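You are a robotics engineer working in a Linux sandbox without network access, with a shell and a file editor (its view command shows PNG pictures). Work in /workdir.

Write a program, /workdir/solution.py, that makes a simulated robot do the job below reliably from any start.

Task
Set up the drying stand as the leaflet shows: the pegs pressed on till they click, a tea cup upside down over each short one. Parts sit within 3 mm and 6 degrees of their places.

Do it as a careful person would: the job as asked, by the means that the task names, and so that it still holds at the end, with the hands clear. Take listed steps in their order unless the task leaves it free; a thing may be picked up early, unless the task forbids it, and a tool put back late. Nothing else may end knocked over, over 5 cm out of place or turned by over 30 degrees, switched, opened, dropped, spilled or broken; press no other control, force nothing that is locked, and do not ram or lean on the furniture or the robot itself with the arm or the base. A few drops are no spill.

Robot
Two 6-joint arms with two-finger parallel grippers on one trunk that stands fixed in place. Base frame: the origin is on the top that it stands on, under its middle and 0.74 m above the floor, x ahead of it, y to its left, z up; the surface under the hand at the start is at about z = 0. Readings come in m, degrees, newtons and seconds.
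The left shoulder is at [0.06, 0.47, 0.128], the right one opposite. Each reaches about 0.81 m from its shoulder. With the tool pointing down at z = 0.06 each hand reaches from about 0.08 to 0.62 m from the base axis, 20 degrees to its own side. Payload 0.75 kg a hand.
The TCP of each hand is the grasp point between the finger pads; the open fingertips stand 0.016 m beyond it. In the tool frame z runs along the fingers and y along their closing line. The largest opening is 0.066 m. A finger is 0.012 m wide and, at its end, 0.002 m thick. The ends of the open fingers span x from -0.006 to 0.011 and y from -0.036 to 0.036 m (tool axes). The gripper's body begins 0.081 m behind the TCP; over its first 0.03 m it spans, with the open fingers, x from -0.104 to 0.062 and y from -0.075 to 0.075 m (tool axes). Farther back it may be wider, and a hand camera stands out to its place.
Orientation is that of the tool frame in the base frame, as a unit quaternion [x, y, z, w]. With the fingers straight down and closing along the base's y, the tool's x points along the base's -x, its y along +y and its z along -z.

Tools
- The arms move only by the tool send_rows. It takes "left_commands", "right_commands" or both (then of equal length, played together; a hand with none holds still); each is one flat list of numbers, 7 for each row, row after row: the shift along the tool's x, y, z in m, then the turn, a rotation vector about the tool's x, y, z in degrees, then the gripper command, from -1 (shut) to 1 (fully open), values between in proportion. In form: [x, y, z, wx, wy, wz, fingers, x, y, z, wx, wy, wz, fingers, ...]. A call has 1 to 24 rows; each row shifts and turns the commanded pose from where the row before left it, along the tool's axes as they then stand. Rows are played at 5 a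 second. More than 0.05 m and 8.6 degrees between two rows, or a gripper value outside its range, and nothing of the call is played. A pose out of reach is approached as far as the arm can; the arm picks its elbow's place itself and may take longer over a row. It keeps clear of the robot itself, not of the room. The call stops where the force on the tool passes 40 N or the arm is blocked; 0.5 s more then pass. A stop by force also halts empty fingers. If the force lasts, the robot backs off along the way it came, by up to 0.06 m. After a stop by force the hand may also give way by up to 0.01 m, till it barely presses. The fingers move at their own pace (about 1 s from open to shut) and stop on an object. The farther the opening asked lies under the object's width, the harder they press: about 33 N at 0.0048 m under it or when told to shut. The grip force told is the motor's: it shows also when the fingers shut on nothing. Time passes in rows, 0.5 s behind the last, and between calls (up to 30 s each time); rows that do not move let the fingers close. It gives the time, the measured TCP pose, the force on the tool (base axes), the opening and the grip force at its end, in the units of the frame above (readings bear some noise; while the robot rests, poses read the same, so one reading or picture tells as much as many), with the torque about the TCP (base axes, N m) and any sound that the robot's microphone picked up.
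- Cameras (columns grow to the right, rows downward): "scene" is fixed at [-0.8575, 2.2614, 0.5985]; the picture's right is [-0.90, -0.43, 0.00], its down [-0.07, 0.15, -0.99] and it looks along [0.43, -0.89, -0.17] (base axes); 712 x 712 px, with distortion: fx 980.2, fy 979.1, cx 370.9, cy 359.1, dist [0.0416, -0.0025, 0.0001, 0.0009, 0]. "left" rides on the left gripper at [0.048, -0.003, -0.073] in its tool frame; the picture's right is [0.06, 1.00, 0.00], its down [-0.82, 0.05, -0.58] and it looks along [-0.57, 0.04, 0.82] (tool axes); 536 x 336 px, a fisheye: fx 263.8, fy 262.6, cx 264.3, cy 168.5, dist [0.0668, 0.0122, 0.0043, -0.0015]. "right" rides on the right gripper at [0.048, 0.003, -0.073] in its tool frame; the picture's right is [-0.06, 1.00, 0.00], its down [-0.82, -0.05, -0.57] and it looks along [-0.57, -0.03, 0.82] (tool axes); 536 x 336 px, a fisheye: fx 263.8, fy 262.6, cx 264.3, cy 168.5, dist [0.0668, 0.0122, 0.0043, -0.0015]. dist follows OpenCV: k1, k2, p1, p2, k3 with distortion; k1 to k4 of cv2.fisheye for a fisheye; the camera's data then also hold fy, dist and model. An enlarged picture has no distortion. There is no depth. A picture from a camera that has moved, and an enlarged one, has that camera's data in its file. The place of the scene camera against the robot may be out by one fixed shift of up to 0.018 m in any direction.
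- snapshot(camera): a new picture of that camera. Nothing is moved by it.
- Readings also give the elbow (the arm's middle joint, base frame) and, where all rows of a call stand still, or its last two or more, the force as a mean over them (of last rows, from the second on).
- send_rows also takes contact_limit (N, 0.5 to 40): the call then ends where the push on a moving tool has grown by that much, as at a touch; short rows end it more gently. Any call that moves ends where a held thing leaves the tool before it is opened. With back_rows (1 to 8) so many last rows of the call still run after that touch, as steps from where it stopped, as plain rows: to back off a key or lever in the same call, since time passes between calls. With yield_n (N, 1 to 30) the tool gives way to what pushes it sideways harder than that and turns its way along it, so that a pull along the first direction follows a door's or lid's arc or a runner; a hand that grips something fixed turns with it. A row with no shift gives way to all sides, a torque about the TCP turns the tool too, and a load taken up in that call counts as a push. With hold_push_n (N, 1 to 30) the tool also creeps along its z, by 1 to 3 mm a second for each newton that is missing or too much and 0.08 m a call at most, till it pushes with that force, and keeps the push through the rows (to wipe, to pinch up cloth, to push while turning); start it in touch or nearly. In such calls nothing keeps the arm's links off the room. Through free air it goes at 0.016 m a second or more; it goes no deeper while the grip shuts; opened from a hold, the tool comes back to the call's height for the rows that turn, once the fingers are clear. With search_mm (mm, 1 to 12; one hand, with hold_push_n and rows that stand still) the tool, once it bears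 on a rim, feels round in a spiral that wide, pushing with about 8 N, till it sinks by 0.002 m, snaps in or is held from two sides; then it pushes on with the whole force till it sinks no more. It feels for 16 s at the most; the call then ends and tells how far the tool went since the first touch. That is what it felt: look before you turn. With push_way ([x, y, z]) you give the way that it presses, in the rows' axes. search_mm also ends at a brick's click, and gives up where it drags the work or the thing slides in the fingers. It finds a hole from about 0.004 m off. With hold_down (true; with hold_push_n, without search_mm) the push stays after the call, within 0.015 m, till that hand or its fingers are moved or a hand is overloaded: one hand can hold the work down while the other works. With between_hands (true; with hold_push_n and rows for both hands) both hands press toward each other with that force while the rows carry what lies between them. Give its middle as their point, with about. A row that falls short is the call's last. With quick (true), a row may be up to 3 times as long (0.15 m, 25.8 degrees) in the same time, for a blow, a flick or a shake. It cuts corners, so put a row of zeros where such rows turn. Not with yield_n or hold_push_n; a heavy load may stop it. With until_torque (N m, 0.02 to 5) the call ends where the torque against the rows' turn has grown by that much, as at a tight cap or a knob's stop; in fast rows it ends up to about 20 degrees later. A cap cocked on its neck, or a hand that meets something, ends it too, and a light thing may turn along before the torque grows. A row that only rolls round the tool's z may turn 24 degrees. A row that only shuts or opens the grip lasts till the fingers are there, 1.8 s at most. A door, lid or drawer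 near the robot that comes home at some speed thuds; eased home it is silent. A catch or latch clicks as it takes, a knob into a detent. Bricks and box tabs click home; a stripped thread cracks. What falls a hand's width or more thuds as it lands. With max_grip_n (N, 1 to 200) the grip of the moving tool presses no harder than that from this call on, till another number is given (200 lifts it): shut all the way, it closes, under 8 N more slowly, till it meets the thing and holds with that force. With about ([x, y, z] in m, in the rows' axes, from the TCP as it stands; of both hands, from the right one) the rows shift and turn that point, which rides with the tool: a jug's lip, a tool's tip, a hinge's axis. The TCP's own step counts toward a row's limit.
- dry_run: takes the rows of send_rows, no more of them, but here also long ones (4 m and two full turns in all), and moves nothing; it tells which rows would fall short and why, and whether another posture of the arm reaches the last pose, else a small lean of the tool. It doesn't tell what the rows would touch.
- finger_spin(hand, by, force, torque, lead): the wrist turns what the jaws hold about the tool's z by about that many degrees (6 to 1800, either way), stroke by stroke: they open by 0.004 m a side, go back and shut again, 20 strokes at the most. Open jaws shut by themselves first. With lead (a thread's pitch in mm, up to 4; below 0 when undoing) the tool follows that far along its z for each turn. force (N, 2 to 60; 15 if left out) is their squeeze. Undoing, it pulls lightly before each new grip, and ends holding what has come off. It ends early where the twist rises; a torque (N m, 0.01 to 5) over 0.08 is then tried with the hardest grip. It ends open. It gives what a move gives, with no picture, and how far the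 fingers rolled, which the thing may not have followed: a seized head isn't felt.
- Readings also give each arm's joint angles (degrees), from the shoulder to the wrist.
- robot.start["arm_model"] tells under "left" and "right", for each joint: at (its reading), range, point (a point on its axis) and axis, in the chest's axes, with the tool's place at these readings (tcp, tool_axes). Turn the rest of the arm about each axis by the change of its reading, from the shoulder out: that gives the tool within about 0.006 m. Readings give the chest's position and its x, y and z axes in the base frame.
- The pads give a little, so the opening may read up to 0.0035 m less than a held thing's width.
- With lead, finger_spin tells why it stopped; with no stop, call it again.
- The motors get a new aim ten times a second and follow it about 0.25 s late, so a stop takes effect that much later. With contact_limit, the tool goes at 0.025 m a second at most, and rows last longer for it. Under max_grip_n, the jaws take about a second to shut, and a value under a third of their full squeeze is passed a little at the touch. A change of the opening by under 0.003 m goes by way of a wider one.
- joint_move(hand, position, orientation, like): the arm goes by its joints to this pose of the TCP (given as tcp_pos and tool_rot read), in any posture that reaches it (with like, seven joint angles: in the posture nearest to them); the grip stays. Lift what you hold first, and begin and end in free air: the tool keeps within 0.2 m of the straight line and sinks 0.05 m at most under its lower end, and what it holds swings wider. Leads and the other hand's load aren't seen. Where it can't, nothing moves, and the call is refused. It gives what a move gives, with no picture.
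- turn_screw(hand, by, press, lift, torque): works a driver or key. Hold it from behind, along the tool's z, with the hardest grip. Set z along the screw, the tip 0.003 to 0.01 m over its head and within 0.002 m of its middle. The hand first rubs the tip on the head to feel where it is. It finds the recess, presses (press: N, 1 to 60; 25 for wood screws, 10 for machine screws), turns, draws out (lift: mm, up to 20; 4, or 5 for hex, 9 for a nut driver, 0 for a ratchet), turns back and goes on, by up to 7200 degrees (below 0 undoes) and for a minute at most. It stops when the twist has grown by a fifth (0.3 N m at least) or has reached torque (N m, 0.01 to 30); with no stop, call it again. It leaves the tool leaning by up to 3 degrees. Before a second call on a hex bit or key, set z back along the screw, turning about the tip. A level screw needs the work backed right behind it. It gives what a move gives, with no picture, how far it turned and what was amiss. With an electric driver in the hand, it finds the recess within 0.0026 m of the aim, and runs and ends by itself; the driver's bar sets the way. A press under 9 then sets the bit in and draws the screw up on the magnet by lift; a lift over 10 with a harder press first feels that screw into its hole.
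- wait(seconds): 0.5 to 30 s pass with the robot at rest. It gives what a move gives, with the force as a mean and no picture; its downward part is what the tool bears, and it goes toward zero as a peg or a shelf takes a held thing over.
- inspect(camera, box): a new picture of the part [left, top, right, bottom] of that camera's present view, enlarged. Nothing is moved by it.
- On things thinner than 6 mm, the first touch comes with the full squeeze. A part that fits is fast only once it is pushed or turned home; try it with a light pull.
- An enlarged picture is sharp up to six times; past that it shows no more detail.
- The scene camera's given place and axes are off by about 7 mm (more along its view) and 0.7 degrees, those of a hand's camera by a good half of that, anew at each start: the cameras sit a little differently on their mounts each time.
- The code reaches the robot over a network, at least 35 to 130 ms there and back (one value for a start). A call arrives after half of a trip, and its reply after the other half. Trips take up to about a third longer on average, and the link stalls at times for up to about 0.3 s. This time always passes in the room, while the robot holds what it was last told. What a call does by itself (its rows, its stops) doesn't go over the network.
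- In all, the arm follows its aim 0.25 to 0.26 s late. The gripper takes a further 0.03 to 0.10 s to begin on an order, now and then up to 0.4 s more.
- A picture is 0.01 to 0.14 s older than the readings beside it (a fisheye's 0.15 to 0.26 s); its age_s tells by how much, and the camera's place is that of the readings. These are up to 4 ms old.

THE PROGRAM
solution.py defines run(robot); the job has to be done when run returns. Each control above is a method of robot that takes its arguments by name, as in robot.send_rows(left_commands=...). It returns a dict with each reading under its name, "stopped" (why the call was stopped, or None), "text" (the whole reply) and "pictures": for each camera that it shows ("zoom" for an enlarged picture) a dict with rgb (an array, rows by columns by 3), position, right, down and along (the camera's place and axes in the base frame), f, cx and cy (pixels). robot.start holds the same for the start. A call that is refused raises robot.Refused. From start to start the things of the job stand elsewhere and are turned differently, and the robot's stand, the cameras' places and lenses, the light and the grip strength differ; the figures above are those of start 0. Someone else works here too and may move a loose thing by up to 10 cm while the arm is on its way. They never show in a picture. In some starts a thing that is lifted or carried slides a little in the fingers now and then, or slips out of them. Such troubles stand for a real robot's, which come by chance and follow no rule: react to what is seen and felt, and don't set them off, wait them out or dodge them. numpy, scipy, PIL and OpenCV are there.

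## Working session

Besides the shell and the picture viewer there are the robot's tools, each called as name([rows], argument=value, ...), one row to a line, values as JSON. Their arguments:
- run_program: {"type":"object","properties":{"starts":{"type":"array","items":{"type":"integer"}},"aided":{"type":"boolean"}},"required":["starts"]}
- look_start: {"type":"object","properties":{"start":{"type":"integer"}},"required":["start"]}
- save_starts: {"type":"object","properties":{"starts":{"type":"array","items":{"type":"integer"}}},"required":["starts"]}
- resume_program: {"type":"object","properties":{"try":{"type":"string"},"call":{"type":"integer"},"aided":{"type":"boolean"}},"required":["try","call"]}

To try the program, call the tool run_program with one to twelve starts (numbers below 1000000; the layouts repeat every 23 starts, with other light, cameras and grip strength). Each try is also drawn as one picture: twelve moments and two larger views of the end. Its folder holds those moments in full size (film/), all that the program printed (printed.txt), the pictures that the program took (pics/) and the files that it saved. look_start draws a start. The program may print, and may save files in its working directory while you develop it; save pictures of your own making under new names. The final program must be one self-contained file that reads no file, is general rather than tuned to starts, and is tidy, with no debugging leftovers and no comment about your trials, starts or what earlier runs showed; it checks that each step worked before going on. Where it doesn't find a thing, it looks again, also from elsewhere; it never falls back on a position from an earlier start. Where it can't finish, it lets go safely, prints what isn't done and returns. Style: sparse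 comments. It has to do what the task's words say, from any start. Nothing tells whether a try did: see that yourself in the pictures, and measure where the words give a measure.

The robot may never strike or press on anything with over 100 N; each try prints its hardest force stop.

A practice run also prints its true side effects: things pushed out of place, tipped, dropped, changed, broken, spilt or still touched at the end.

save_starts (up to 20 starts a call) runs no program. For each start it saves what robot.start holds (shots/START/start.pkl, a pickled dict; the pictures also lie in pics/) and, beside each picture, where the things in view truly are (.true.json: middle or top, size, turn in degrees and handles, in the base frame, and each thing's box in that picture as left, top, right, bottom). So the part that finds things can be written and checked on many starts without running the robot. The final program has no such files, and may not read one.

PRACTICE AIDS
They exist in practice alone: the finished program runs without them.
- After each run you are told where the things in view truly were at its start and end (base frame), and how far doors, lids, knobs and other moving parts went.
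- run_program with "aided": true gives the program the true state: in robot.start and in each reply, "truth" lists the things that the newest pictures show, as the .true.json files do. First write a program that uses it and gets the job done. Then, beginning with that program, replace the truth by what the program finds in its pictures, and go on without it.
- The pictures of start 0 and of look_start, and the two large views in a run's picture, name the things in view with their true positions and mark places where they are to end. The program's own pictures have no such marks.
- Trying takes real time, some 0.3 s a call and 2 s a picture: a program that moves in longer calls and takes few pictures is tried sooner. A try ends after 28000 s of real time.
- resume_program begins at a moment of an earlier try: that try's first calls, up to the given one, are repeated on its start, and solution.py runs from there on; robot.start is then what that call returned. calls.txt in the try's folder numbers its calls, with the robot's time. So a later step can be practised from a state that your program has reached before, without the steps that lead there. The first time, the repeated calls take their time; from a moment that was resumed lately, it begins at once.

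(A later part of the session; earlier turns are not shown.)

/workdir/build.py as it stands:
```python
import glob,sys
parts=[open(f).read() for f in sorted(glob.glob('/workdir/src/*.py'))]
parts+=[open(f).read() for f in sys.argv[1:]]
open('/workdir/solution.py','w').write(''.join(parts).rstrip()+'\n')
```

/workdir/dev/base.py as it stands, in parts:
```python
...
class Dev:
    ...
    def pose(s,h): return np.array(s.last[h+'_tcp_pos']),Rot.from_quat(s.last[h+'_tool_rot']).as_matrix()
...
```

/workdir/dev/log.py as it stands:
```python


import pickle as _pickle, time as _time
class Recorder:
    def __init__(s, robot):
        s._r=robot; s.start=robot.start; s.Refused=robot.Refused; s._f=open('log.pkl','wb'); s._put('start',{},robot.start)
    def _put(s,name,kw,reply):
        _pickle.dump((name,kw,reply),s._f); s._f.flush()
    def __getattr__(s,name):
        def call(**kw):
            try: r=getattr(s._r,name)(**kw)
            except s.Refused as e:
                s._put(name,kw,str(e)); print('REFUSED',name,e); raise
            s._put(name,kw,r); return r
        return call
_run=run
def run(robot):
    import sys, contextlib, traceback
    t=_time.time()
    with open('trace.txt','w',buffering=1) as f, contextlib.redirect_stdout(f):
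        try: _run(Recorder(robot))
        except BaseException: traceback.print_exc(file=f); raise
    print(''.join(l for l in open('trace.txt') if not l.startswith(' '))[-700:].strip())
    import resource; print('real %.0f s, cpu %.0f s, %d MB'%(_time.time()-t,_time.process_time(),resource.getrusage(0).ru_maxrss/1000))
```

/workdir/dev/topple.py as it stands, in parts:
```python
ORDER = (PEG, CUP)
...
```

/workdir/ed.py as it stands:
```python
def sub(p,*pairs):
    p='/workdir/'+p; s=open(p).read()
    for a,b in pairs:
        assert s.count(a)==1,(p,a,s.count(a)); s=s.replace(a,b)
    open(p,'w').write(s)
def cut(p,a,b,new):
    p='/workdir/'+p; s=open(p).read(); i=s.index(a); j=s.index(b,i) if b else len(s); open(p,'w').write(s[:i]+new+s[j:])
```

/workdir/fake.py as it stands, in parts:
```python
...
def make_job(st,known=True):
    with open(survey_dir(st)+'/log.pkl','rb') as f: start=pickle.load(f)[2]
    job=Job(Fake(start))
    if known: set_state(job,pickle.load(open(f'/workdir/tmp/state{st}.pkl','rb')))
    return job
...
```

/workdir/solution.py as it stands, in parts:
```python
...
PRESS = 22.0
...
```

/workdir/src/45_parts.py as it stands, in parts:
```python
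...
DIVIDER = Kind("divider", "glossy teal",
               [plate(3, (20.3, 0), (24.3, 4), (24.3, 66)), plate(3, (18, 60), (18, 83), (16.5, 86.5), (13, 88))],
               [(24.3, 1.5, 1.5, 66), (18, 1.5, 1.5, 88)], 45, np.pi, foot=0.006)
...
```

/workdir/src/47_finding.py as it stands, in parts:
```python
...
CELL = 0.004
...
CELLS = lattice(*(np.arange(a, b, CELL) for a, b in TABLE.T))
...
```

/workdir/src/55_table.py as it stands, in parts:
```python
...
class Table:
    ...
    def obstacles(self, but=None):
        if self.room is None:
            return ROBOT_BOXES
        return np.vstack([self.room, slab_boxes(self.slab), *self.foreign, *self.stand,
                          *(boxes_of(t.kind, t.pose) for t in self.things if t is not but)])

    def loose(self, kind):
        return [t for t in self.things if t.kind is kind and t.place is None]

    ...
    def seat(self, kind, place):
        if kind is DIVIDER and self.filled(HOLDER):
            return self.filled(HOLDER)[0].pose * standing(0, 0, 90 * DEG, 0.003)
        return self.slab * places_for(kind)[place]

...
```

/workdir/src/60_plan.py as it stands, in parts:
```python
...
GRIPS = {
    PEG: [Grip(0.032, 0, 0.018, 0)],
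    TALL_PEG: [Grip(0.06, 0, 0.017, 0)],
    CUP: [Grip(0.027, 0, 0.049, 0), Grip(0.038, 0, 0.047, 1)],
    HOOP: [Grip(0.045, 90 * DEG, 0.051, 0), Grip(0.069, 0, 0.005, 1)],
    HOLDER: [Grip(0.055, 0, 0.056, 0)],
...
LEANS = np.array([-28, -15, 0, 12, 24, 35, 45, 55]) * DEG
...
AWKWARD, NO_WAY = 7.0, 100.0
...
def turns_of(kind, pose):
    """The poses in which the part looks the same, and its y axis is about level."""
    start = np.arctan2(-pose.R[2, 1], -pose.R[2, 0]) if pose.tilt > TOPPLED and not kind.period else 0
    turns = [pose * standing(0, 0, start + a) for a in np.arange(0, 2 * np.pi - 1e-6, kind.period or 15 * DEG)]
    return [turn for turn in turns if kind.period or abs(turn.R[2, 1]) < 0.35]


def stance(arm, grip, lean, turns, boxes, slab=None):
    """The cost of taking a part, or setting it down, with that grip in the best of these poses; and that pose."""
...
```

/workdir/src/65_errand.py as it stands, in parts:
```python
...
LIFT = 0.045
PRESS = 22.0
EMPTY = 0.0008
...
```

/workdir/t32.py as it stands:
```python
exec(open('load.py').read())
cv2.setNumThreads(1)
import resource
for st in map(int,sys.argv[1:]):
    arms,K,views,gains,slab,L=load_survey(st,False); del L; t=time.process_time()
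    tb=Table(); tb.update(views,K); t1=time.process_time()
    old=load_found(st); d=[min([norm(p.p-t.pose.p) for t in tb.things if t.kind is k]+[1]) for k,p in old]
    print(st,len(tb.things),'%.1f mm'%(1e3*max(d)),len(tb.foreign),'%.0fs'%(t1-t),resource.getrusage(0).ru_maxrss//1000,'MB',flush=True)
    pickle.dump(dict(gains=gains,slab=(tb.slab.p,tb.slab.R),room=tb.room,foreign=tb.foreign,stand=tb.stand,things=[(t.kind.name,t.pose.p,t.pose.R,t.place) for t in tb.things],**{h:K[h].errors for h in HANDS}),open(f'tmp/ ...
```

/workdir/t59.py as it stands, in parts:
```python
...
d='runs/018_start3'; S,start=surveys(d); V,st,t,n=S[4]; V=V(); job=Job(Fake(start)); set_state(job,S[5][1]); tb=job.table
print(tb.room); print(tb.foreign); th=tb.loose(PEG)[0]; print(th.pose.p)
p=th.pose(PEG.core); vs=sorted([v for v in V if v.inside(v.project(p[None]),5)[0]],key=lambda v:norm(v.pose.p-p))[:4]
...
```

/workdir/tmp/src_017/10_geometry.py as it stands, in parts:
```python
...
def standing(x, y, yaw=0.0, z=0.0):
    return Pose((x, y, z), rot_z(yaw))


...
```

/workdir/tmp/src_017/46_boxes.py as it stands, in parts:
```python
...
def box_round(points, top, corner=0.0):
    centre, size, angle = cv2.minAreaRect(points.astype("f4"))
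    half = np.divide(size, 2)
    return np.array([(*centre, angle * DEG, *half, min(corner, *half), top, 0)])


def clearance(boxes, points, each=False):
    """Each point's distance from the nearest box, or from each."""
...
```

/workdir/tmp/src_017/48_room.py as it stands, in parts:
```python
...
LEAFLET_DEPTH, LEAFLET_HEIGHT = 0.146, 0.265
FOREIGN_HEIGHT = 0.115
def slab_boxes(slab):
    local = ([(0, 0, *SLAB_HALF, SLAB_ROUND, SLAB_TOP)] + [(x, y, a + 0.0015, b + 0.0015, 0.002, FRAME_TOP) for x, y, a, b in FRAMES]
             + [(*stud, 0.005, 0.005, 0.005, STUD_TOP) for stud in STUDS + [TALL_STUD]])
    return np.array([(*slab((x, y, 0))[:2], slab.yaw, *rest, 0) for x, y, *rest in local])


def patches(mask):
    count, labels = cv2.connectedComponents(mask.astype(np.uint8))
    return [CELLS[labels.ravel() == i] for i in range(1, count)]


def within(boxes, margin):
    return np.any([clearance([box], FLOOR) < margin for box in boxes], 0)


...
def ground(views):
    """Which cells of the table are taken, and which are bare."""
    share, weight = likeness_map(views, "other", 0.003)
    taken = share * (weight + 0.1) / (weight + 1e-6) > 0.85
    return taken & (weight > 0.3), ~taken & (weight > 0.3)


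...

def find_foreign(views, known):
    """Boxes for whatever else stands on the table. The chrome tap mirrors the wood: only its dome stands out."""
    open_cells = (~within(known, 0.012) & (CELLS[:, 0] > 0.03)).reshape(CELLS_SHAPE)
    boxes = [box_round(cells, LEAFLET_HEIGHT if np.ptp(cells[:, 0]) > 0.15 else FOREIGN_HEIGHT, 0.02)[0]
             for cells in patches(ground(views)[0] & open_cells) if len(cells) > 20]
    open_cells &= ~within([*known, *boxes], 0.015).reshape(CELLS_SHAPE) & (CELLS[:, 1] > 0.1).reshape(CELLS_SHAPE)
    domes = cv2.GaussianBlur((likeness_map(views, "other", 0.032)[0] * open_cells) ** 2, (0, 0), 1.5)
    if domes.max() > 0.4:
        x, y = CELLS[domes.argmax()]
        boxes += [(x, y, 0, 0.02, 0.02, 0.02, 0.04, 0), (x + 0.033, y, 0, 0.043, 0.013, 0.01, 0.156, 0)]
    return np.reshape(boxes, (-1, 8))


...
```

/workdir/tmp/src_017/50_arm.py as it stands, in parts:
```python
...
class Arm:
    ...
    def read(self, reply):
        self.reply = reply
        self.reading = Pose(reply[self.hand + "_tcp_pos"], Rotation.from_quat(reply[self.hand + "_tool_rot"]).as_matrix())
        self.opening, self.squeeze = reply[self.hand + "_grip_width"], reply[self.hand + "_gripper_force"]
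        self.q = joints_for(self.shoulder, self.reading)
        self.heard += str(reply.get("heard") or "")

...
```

View /workdir/tmp/a.png

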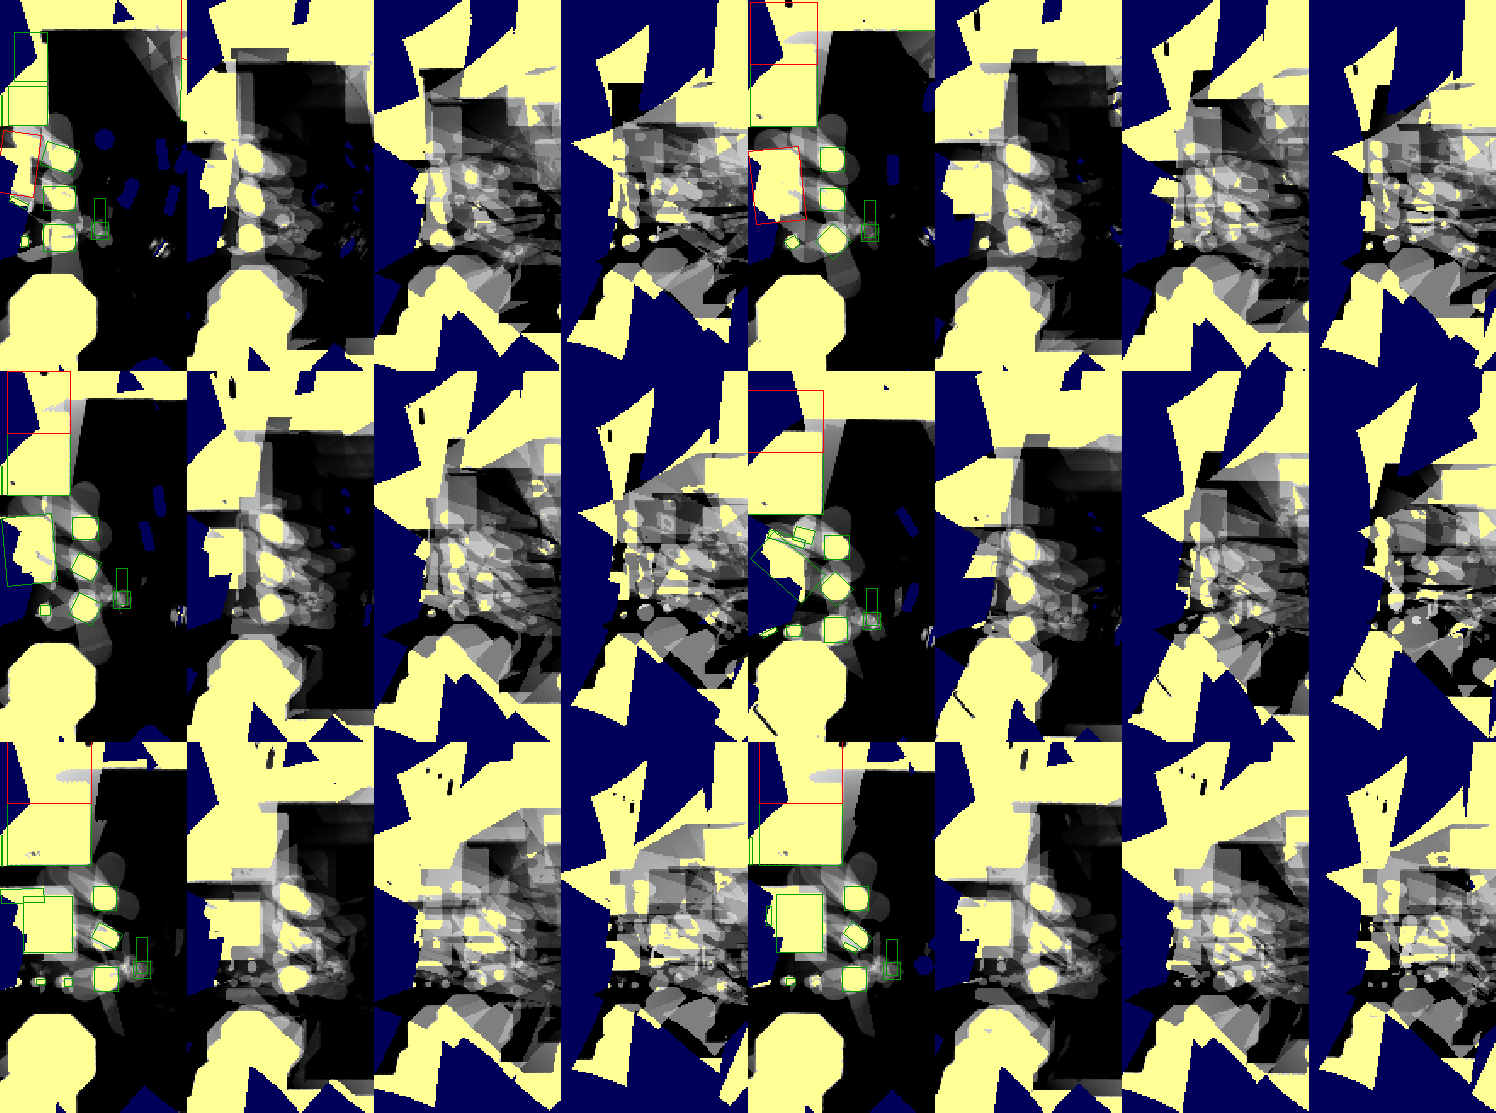

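```bash
cd /workdir; export OMP_NUM_THREADS=1 OPENBLAS_NUM_THREADS=1; cat > tmp/e4.py <<'EOF'
from ed import *
sub('src/48_room.py',
('''def find_foreign(views, known):''','''def boxes_over(cells, top):
    """Boxes that cover a patch closely."""
    box = box_round(cells, top, 0.015)[0]
    if len(cells) * CELL**2 > 2.9 * box[3] * box[4] or box[3:5].max() < 0.04:
        return [box]
    along = cells[:, np.ptp(cells, axis=0).argmax()]
    return [box for side in (1, -1) for box in boxes_over(cells[side * (along - along.mean()) < 2 * CELL], top)]


def find_foreign(views, known):'''),
('''    boxes = [box_round(cells, LEAFLET_HEIGHT if np.ptp(cells[:, 0]) > 0.15 else FOREIGN_HEIGHT, 0.02)[0]
             for cells in patches(ground(views)[0] & open_cells) if len(cells) > 20]
''','''    by_wall = CELLS[within(known[:1], 0.12), 0].min()
    boxes = [box for cells in patches(ground(views)[0] & open_cells) if len(cells) > 20
             for box in boxes_over(cells, LEAFLET_HEIGHT if cells[:, 0].max() > by_wall else FOREIGN_HEIGHT)]
'''))
EOF
PYTHONPATH=. python tmp/e4.py
sed -i 's/^print(tb.room); print(tb.foreign);/tb.foreign=[]; tb.foreign=find_foreign([v.without(tb.things) for v in V],tb.obstacles()); print(tb.foreign);/; s/print(round(lean\/DEG),sorted(\[x for x in r if x\[1\]>0\])\[::-1\]\[:3\].*/print(round(lean\/DEG),max([x for x in r if x[1]>0]))/' t59.py; python t59.py
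(python t32.py 0 1 2 3 4 5 6 7 8 9 10 11 > tmp/f1.txt 2>&1 &  python t32.py 12 13 14 15 16 17 18 19 20 21 22 > tmp/f2.txt 2>&1; wait); cat tmp/f1.txt tmp/f2.txt
```

```text
[[0.244 0.458 1.571 0.038 0.032 0.015 0.115 0.   ]
 [0.33  0.456 1.571 0.036 0.022 0.015 0.115 0.   ]
 [0.374 0.458 1.571 0.038 0.034 0.015 0.115 0.   ]
 [0.37  0.51  1.571 0.026 0.038 0.015 0.115 0.   ]
 [0.372 0.544 1.571 0.02  0.036 0.015 0.115 0.   ]
 [0.438 0.469 1.107 0.047 0.029 0.015 0.115 0.   ]
 [0.424 0.514 1.571 0.022 0.028 0.015 0.115 0.   ]
 [0.424 0.552 1.571 0.028 0.028 0.015 0.115 0.   ]
 [0.458 0.532 1.272 0.044 0.025 0.015 0.115 0.   ]
 [0.546 0.592 1.571 0.004 0.038 0.004 0.115 0.   ]
 [0.644 0.524 1.571 0.036 0.032 0.015 0.265 0.   ]
 [0.26  0.364 0.    0.02  0.02  0.02  0.04  0.   ]
 [0.293 0.364 0.    0.043 0.013 0.01  0.156 0.   ]]
[0.41  0.397 0.   ]
-28 (np.float64(0.0), np.float64(0.129), -80)
-15 (np.float64(-0.004), 0.147, -65)
0 (np.float64(-0.012), np.float64(0.144), 100)
12 (np.float64(-0.002), np.float64(0.148), 100)
24 (np.float64(-0.0), np.float64(0.081), 115)
35 (np.float64(0.0), np.float64(0.068), 115)
45 (np.float64(0.002), np.float64(0.057), 115)
55 (np.float64(0.007), np.float64(0.028), 115)
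0 15 1.7 mm 8 24s 195 MB
1 15 1.8 mm 8 23s 254 MB
2 15 2.4 mm 9 27s 254 MB
3 15 2.2 mm 14 25s 256 MB
4 15 2.4 mm 15 29s 256 MB
5 15 2.3 mm 11 28s 258 MB
6 15 1.7 mm 17 25s 258 MB
7 15 1.5 mm 9 27s 258 MB
8 15 1.7 mm 13 22s 258 MB
9 15 1.8 mm 18 23s 258 MB
10 15 1.8 mm 11 23s 258 MB
11 15 1.6 mm 10 21s 258 MB
12 15 1.8 mm 15 24s 196 MB
13 15 1.7 mm 8 28s 252 MB
14 15 1.9 mm 8 24s 257 MB
15 15 1.9 mm 12 31s 257 MB
16 15 2.1 mm 12 31s 257 MB
17 15 1.4 mm 14 23s 258 MB
18 15 2.1 mm 9 24s 258 MB
19 15 2.3 mm 18 23s 258 MB
20 15 1.8 mm 10 23s 258 MB
21 15 1.6 mm 7 22s 258 MB
22 15 1.7 mm 12 24s 261 MB
```

```bash
cd /workdir; export OMP_NUM_THREADS=1 OPENBLAS_NUM_THREADS=1
cat > t61.py <<'EOF'
exec(open('fake.py').read().split("if __name__")[0])
n=bad=0
for st in map(int,sys.argv[1:]):
    rng=np.random.default_rng(st); job=make_job(st); tb=job.table
    for kind in ORDER:
        for th in tb.loose(kind):
            if kind is DIVIDER: continue
            p0=th.pose; boxes=tb.obstacles(th)
            for rep in range(6):
                for _ in range(100):
                    a=rng.random()*6.283; pose=standing(*(p0.p[:2]+rng.uniform(0.05,0.1)*np.array([np.cos(a),np.sin(a)])),p0.yaw+rng.uniform(-0.5,0.5))
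                    if clearance(boxes,pose(kind.points)).min()>0.005 and pose.p[0]>-0.03: break
                th.pose=pose; turns=turns_of(kind,pose); n+=1
                if any(stance(arm,g,l,turns,boxes)[0]<NO_WAY for l in LEANS[[2,3,1,4,0,5,6,7]] for arm in job.arms[::-1] for g in GRIPS[kind]): continue
                fixed=np.vstack([tb.room,slab_boxes(tb.slab),*tb.foreign,*tb.stand])
                free=any(stance(arm,g,l,turns,fixed)[0]<NO_WAY for l in LEANS for arm in job.arms for g in GRIPS[kind])
                bad+=not free; print(st,kind.name,p0.p[:2].round(2),pose.p[:2].round(3),'neighbours' if free else 'FIXED %.3f'%clearance(fixed,pose(kind.points)).min(),flush=True)
            th.pose=p0
        for i,th in enumerate(tb.loose(kind)): th.pose=tb.seat(kind,i); th.place=i
print(bad,n)
EOF
(python t61.py 0 1 2 3 4 5 6 7 8 9 10 11 > tmp/f1.txt 2>&1 &  python t61.py 12 13 14 15 16 17 18 19 20 21 22 > tmp/f2.txt 2>&1; wait); cat tmp/f1.txt tmp/f2.txt
```

```text
1 spoon holder [ 0.32 -0.58] [ 0.285 -0.661] FIXED 0.006
2 hoop [0.41 0.25] [0.381 0.343] FIXED 0.011
2 hoop [0.41 0.25] [0.38  0.331] FIXED 0.012
4 hoop [0.27 0.21] [0.268 0.266] neighbours
4 hoop [0.48 0.12] [0.529 0.092] neighbours
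5 spoon holder [ 0.24 -0.51] [ 0.237 -0.455] neighbours
6 hoop [0.35 0.3 ] [0.363 0.398] FIXED 0.013
6 hoop [0.35 0.3 ] [0.337 0.399] FIXED 0.008
8 hoop [0.41 0.3 ] [0.327 0.331] FIXED 0.006
11 short peg [ 0.26 -0.49] [ 0.195 -0.453] neighbours
6 1008
12 short peg [ 0.11 -0.05] [ 0.046 -0.074] neighbours
12 short peg [ 0.11 -0.05] [ 0.052 -0.094] neighbours
12 hoop [0.59 0.21] [0.656 0.174] FIXED 0.014
13 spoon holder [ 0.24 -0.43] [ 0.218 -0.371] neighbours
13 spoon holder [ 0.24 -0.43] [ 0.233 -0.358] neighbours
14 short peg [ 0.11 -0.09] [ 0.029 -0.078] neighbours
16 hoop [0.57 0.1 ] [0.623 0.08 ] FIXED 0.046
16 hoop [0.57 0.1 ] [0.663 0.119] FIXED 0.053
16 spoon holder [ 0.56 -0.49] [ 0.642 -0.481] FIXED 0.040
16 spoon holder [ 0.56 -0.49] [ 0.64  -0.446] FIXED 0.006
19 hoop [0.35 0.29] [0.379 0.361] FIXED 0.007
19 hoop [0.35 0.29] [0.376 0.379] FIXED 0.013
20 hoop [0.41 0.18] [0.366 0.247] FIXED 0.012
21 hoop [0.32 0.12] [0.309 0.192] neighbours
21 hoop [0.38 0.18] [0.383 0.271] FIXED 0.016
9 924
```

```bash
cd /workdir; grep -n -B14 -A1 "MISSED short" runs/018_start2/trace.txt | grep -v align | cut -c1-110; grep -A22 "MISSED short" runs/018_start2/trace.txt | tail -16;  grep -B9 "MISSED short" runs/018_start9/trace.txt | cut -c1-110
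```

```text
206- refit tall peg None 1 [-0.3 -0.7 -0.   0.  -0.   4.6] 0.97 70
207- refit divider None 1 [-0.2 -1.  -0.   0.  -0.   0.5] 0.57 23
210- fingers 0.000 -> 0.0179
211-  travel right [-0.3  0.5 -1.6 -0.1  0.1 -0.2] 427.6
212- inhand [ 0.2  0.3  0.  -0.   0.3  0. ] [(69/99 69/99 69/100 67/116 80/96 72/123 82/97 83/98)] 0.0179
213- slab marks 41 of 15 [ 0.5 -0.9  0.2 -0.   0.  -0. ]
214-  slab error [-0.5  1. ] None
217-   lower [ 0.8  1.1 21.3  0.4 -0.3  0.3] -3.5 N 
218-   lower [ 0.6  0.8 15.6  0.2 -0.   0.3] 6.1 N 
219-   lower [ 0.7  0.8 15.6  0.2 -0.   0.4] 9.1 N 
220:MISSED short peg [ 0.7  0.8 11.6  0.2 -0.   0.4] 
221-  travel right [ 0.8  1.7  1.3  0.3 -0.3  0.2] 435.6
222- inhand [  6.   -0.3   0.3  -0.4 -11.9  -0.1] [(68/100 56/96 70/101 76/110 81/96 81/122 82/96 80/96)] 0.01
223- slab marks 43 of 14 [ 0.7 -0.6  0.3 -0.1  0.1 -0. ]
224-  slab error [-0.5  0.7] None
226-   lower [ 1.5  1.  21.6  0.7 -0.5  0. ] -1.3 N 
227-   lower [ 0.1  0.5 12.1 -0.3  0.3  0.2] 1.4 N 
228-   lower [ 0.2  0.1 10.  -0.6  0.4 -0. ] 6.4 N 
229-   lower [ 0.2  0.5  9.2 -0.7  0.3 -0. ] 14.7 N 
230-   lower [ 0.2  0.9  8.7 -0.6  0.3 -0. ] 23.6 N 
231:MISSED short peg [ 0.2  0.9  4.7 -0.6  0.3 -0. ] 
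232-  travel right [-0.9  0.8  0.8 -0.1  0.1 -0.2] 445.6
233- inhand [-0.1  0.3  0.   0.   0.4 -0. ] [(81/98 83/98 83/98 83/97 77/98 78/99 78/98 84/100)] 0.0178
234- slab marks 56 of 8 [ 0.4  0.3  0.2 -0.1  0.  -0.1]
235-  slab error [-0.3 -0.1] None
240-   lower [ 0.6  0.3 20.   0.4 -0.4 -0.1] -2.6 N 
241-   lower [-1.   0.7 12.4 -0.   0.2  0.1] 2.6 N 
242-   lower [-0.8  0.6  9.9 -0.2  0.2  0.1] 9.0 N 
243-   lower [-0.8  0.4  8.7 -0.3  0.1  0. ] 17.6 N 
244-   lower [-0.4  0.1  7.6 -0.1 -0.2 -0. ] 24.6 N 
245:MISSED short peg [-0.4  0.1  3.6 -0.1 -0.2 -0. ] 
246-  travel right [ 0.4 -0.2 -2.2 -0.2  0.1  0. ] 458.1
   align [ 0.9  1.   7.6  0.9 -0.8 -0.1] -21.2 N 
   lower [ 0.9  1.  22.6  0.9 -0.8 -0.1] -21.2 N 
   lower [ 0.3 -0.9 14.1  0.1 -0.1 -0.3] 3.6 N 
   lower [ 0.3 -0.8 11.9  0.1  0.  -0.3] 8.3 N 
   lower [ 1.  -2.2  7.3 -0.2  0.2 -0.3] 12.1 N snap
 entered [ 1.  -2.2  3.3 -0.2  0.2 -0.3] snap
 fingers 0.040 -> 0.0398
 PLAN cup right cost 1.4 lean -28 turn 0 [ 0.388 -0.456 -0.   ] tilt 0 -> 0 [0.437 0.007 0.02 ] 0 468.8
  travel right [-1.6  1.2 -1.1 -0.   0.1  0. ] 483.6
 refit cup None 1 [ 0.5 -0.3 -0.  -0.   0.  13.2] 0.73 140
 refit cup None 1 [ 0.1 -1.  -0.   0.  -0.  -4.3] 1.00 58
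 refit cup None 1 [-0.1  0.2  0.  -0.  -0.  -0.3] 1.00 64
 refit cup None 1 [ -0.2  -0.3  -0.    0.   -0.  -17.1] 0.95 140
   align [-0.5  0.3  1.3 -0.3  0.1 -0.2] 1.8 N 
 fingers 0.000 -> 0.0486
  travel right [ 0.4  0.1 -4.2 -0.4  0.2  0.3] 499.2
   align [ 0.2  0.1  5.5  0.5 -0.4  0.1] -2.0 N 
   align [ 1.2  0.3  5.1  0.6 -0.6 -0.3] -2.0 N 
   align [ 1.   2.   4.7  0.9 -0.7  0.1] -1.9 N 
   align [-0.9  0.7  4.4  0.5 -0.4  0.2] -1.7 N 
   align [ 0.6 -0.5  4.3  0.6 -0.3 -0.1] -2.2 N 
   align [ 0.3 -0.   3.6  0.6 -0.2 -0.2] -3.3 N 
   align [ 1.2  1.4  3.2  0.6 -0.6  0.1] -4.3 N 
   lower [ 1.2  1.4 18.2  0.6 -0.6  0.1] -4.3 N 
   lower [ 1.   2.  17.2  0.7 -0.6  0.3] 7.0 N 
MISSED short peg [ 1.   2.  13.2  0.7 -0.6  0.3] 
--
 fingers 0.000 -> 0.0172
  travel right [-2.2 -1.1 -0.8 -0.1 -0.  -0.2] 515.0
 inhand [-0.  -1.2  0.4  0.4 -0.1 -0. ] [(82/102 84/102 84/102 85/101 87/102 86/101 85/102 86/101)] 0.0168
 slab marks 58 of 30 [ 0.3 -0.2  0.2 -0.1  0.1 -0. ]
  slab error [-0.2  0.4] True
   align [ 0.6  0.1  7.8  0.6 -0.4  0. ] -0.7 N 
   align [ 0.7  0.6  6.3  0.7 -0.4  0. ] -1.7 N 
   lower [ 0.7  0.6 21.3  0.7 -0.4  0. ] -1.7 N 
   lower [ 0.5  0.8 17.8  0.6 -0.4  0.1] 11.3 N 
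MISSED short peg [ 0.5  0.8 13.8  0.6 -0.4  0.1] 
```

```bash
cd /workdir; sed -n 246,262p runs/018_start2/trace.txt | cut -c1-120; sed -i 's/^PRESS = 22.0/PRESS = 28.0/' src/65_errand.py; grep -A26 "PLAN cup right cost 4.6 lean -50" runs/018_start1/trace.txt | cut -c1-130;  grep -A34 "PLAN cup right cost 3.9 lean 55" runs/018_start5/trace.txt | cut -c1-130
```

```text
  travel right [ 0.4 -0.2 -2.2 -0.2  0.1  0. ] 458.1
 inhand [-2.7  0.2 -2.7  0.4  2.9 -0.1] [(76/94 88/93)] 0.0173
 slab marks 55 of 6 [ 0.3  0.2  0.3 -0.1  0.  -0.1]
  slab error [-0.2 -0. ] None
   align [ 0.8  1.6  7.6  0.5 -0.8  0.3] -23.5 N 
   align [ 0.7  1.4  7.4  0.7 -0.7  0.1] -23.1 N 
   align [ 0.9  1.   7.6  0.9 -0.8 -0.1] -21.2 N 
   lower [ 0.9  1.  22.6  0.9 -0.8 -0.1] -21.2 N 
   lower [ 0.3 -0.9 14.1  0.1 -0.1 -0.3] 3.6 N 
   lower [ 0.3 -0.8 11.9  0.1  0.  -0.3] 8.3 N 
   lower [ 1.  -2.2  7.3 -0.2  0.2 -0.3] 12.1 N snap
 entered [ 1.  -2.2  3.3 -0.2  0.2 -0.3] snap
 fingers 0.040 -> 0.0398
 PLAN cup right cost 1.4 lean -28 turn 0 [ 0.388 -0.456 -0.   ] tilt 0 -> 0 [0.437 0.007 0.02 ] 0 468.8
  travel right [-1.6  1.2 -1.1 -0.   0.1  0. ] 483.6
 refit cup None 1 [ 0.5 -0.3 -0.  -0.   0.  13.2] 0.73 140
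 refit cup None 1 [ 0.1 -1.  -0.   0.  -0.  -4.3] 1.00 58
 PLAN cup right cost 4.6 lean -50 turn 0 [ 0.457 -0.35   0.025] tilt 96 -> None [ 0.447 -0.504  0.007] 16 532.5
  travel right [ 0.8 -0.2  0.9  0.4 -0.5  0.2] 549.0
 refit cup None 1 [-0.5  0.1  0.  -0.  -0.   0.3] 0.88 140
 refit cup None 1 [ 0.6 -0.3  0.   0.  -0.   2.1] 0.73 132
   align [ 0.2  0.3  2.4  0.4  0.  -0. ] 0.0 N 
 fingers 0.000 -> 0.0489
  travel right [ 0.1 -0.1 -0.4  0.  -0.1  0.1] 560.7
 inhand [-0.2  0.2  0.3 -0.1  0.4 -0. ] [(87/111 87/112 87/112 85/112 86/112 70/110 86/112 72/112)] 0.0489
   align [ 1.6 -0.3  8.1 -0.3 -0.9  0. ] -0.1 N 
   align [ 1.4 -0.2  7.3 -0.3 -0.9 -0.1] -0.3 N 
   align [ 1.2 -0.4  6.4 -0.2 -0.8  0.1] -2.2 N 
   align [ 1.5 -0.4  6.  -0.2 -1.   0.1] -2.0 N 
   lower [ 1.5 -0.4  6.  -0.2 -1.   0.1] -2.0 N 
   lower [ 1.3 -0.3  0.5 -0.4 -0.8  0.1] 2.2 N 
 fingers 0.066 -> 0.0657
 refit cup None 1 [ 1.4 -1.1  0.   0.   0.  14.9] 0.35 140
 GIVE UP 571.1 [ 0.479 -0.522  0.093] 0.0657 time_s: 571.1 left_tcp_pos: [0.302, 0.4457, 0.3132] left_tool_rot: [0.031, 0.999, 0.0
 fingers 0.066 -> 0.0657
Looking again: the cup didn't stay where it was set down
  travel right [ 1.7  0.1  1.9 -0.2 -0.2  0.1] 580.4
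  travel right [ 0.   0.  -0.1  0.1  0.3  0.3] 584.5
  travel right [-1.2 -0.1  0.4  0.1 -0.1 -0.1] 591.0
  travel right [ 0.3  0.  -1.  -0.3  0.  -0.2] 594.6
  travel right [ 0.1 -0.1  0.7  0.1 -0.3  0. ] 599.5
  travel right [ 0.1  0.8  0.8  0.1 -0.1  0. ] 604.8
  travel right [ 0.8 -0.8  1.  -0.  -0.3 -0.3] 608.4
  travel right [-0.9  1.1 -0.2  0.   0.1  0.3] 612.7
 PLAN cup right cost 3.9 lean 55 turn 0 [ 0.456 -0.437  0.026] tilt 97 -> 3 [ 0.409 -0.287  0.02 ] 0 673.5
  travel right [ 0.3  0.7 -1.7 -0.2  0.3  0.1] 684.9
 refit cup None 1 [ 0.3  0.1  0.  -0.  -0.  -0.9] 0.94 140
   align [-0.2  2.3  1.4 -0.   0.2  0.2] -26.8 N 
   align [-0.1  1.1  1.3  0.1  0.1 -0.1] -26.0 N 
 fingers 0.000 -> 0.0489
  travel right [-1.9  0.2 -2.3  0.1  0.4  0.2] 699.5
 inhand [-0.1  0.2  0.1  0.3  0.1 -0.5] [(82/112 81/112 45/114 82/112 81/111 82/112 43/111 46/112)] 0.0489
 slab marks 67 of 33 [ 0.3  0.4  0.2  0.  -0.   0.1]
  slab error [-0.2 -0.4] True
   align [ 1.3  0.4  8.   0.1 -1.   0.1] 0.6 N 
   align [ 1.6 -0.1  7.1 -0.1 -1.1 -0.1] 0.9 N 
   lower [ 1.6 -0.1  6.1 -0.1 -1.1 -0.1] 0.9 N 
   lower [ 1.2  0.4 -0.6 -0.  -0.5 -0.3] 0.1 N 
   align [ 1.2  0.4  0.4 -0.  -0.5 -0.3] 0.1 N 
   align [ 0.4  0.7  0.5  0.1 -0.3 -0.3] -0.1 N 
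   align [-2.   0.4  0.9  0.6 -0.2  0.3] -0.8 N 
   align [-1.9 -0.9  0.3  0.3  0.   0.3] -2.1 N 
   align [-0.5 -0.7 -0.3  0.2 -0.1 -0.1] -2.3 N 
   align [ 0.1 -0.5 -0.3  0.1 -0.1 -0.2] -2.0 N 
   lower [ 0.1 -0.5 -0.6  0.1 -0.1 -0.2] -2.0 N 
 entered [ 0.1 -0.5 -0.3  0.1 -0.1 -0.2] 
 fingers 0.066 -> 0.0658
 refit cup 3 1 [ 0.8 -1.6 -0.1  0.  -0.1 -7.2] 0.66 140
 slab marks 51 of 39 [-0.  -0.3  0.1  0.1  0.   0. ]
  slab error [0.1 0.2] True
 PLAN cup right cost 0.0 lean 0 turn 0 [ 0.41  -0.289  0.02 ] tilt 0 -> 3 [ 0.409 -0.287  0.02 ] 0 713.1
  travel right [-0.9  0.   0.6  0.3 -0.1 -0. ] 721.5
 refit cup None 1 [-0.7  1.6 -0.   0.   0.   5.6] 0.94 140
   align [-1.2 -0.5  2.6  0.1  0.1 -0.1] 2.3 N 
   align [ 0.8 -0.4  0.9 -0.  -0.5  0.2] 0.4 N 
 fingers 0.000 -> 0.0474
  travel right [ 1.7 -0.5  1.5  0.1 -0.3  0.1] 729.5
 inhand [-0.2 -0.   0.1  0.1  0.1  0.1] [(70/96 74/96 74/96 70/97 71/97 75/97 51/105 76/98)] 0.0474
 slab marks 111 of 61 [ 0.6 -0.3  0.2 -0.   0.1  0. ]
```

```bash
cd /workdir; python build.py dev/trace.py dev/log.py; python -c "import ast;ast.parse(open('solution.py').read())"
df -h /workdir | tail -1
```

```text
/dev/vda        252G  8.3G   73G  11% /
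```

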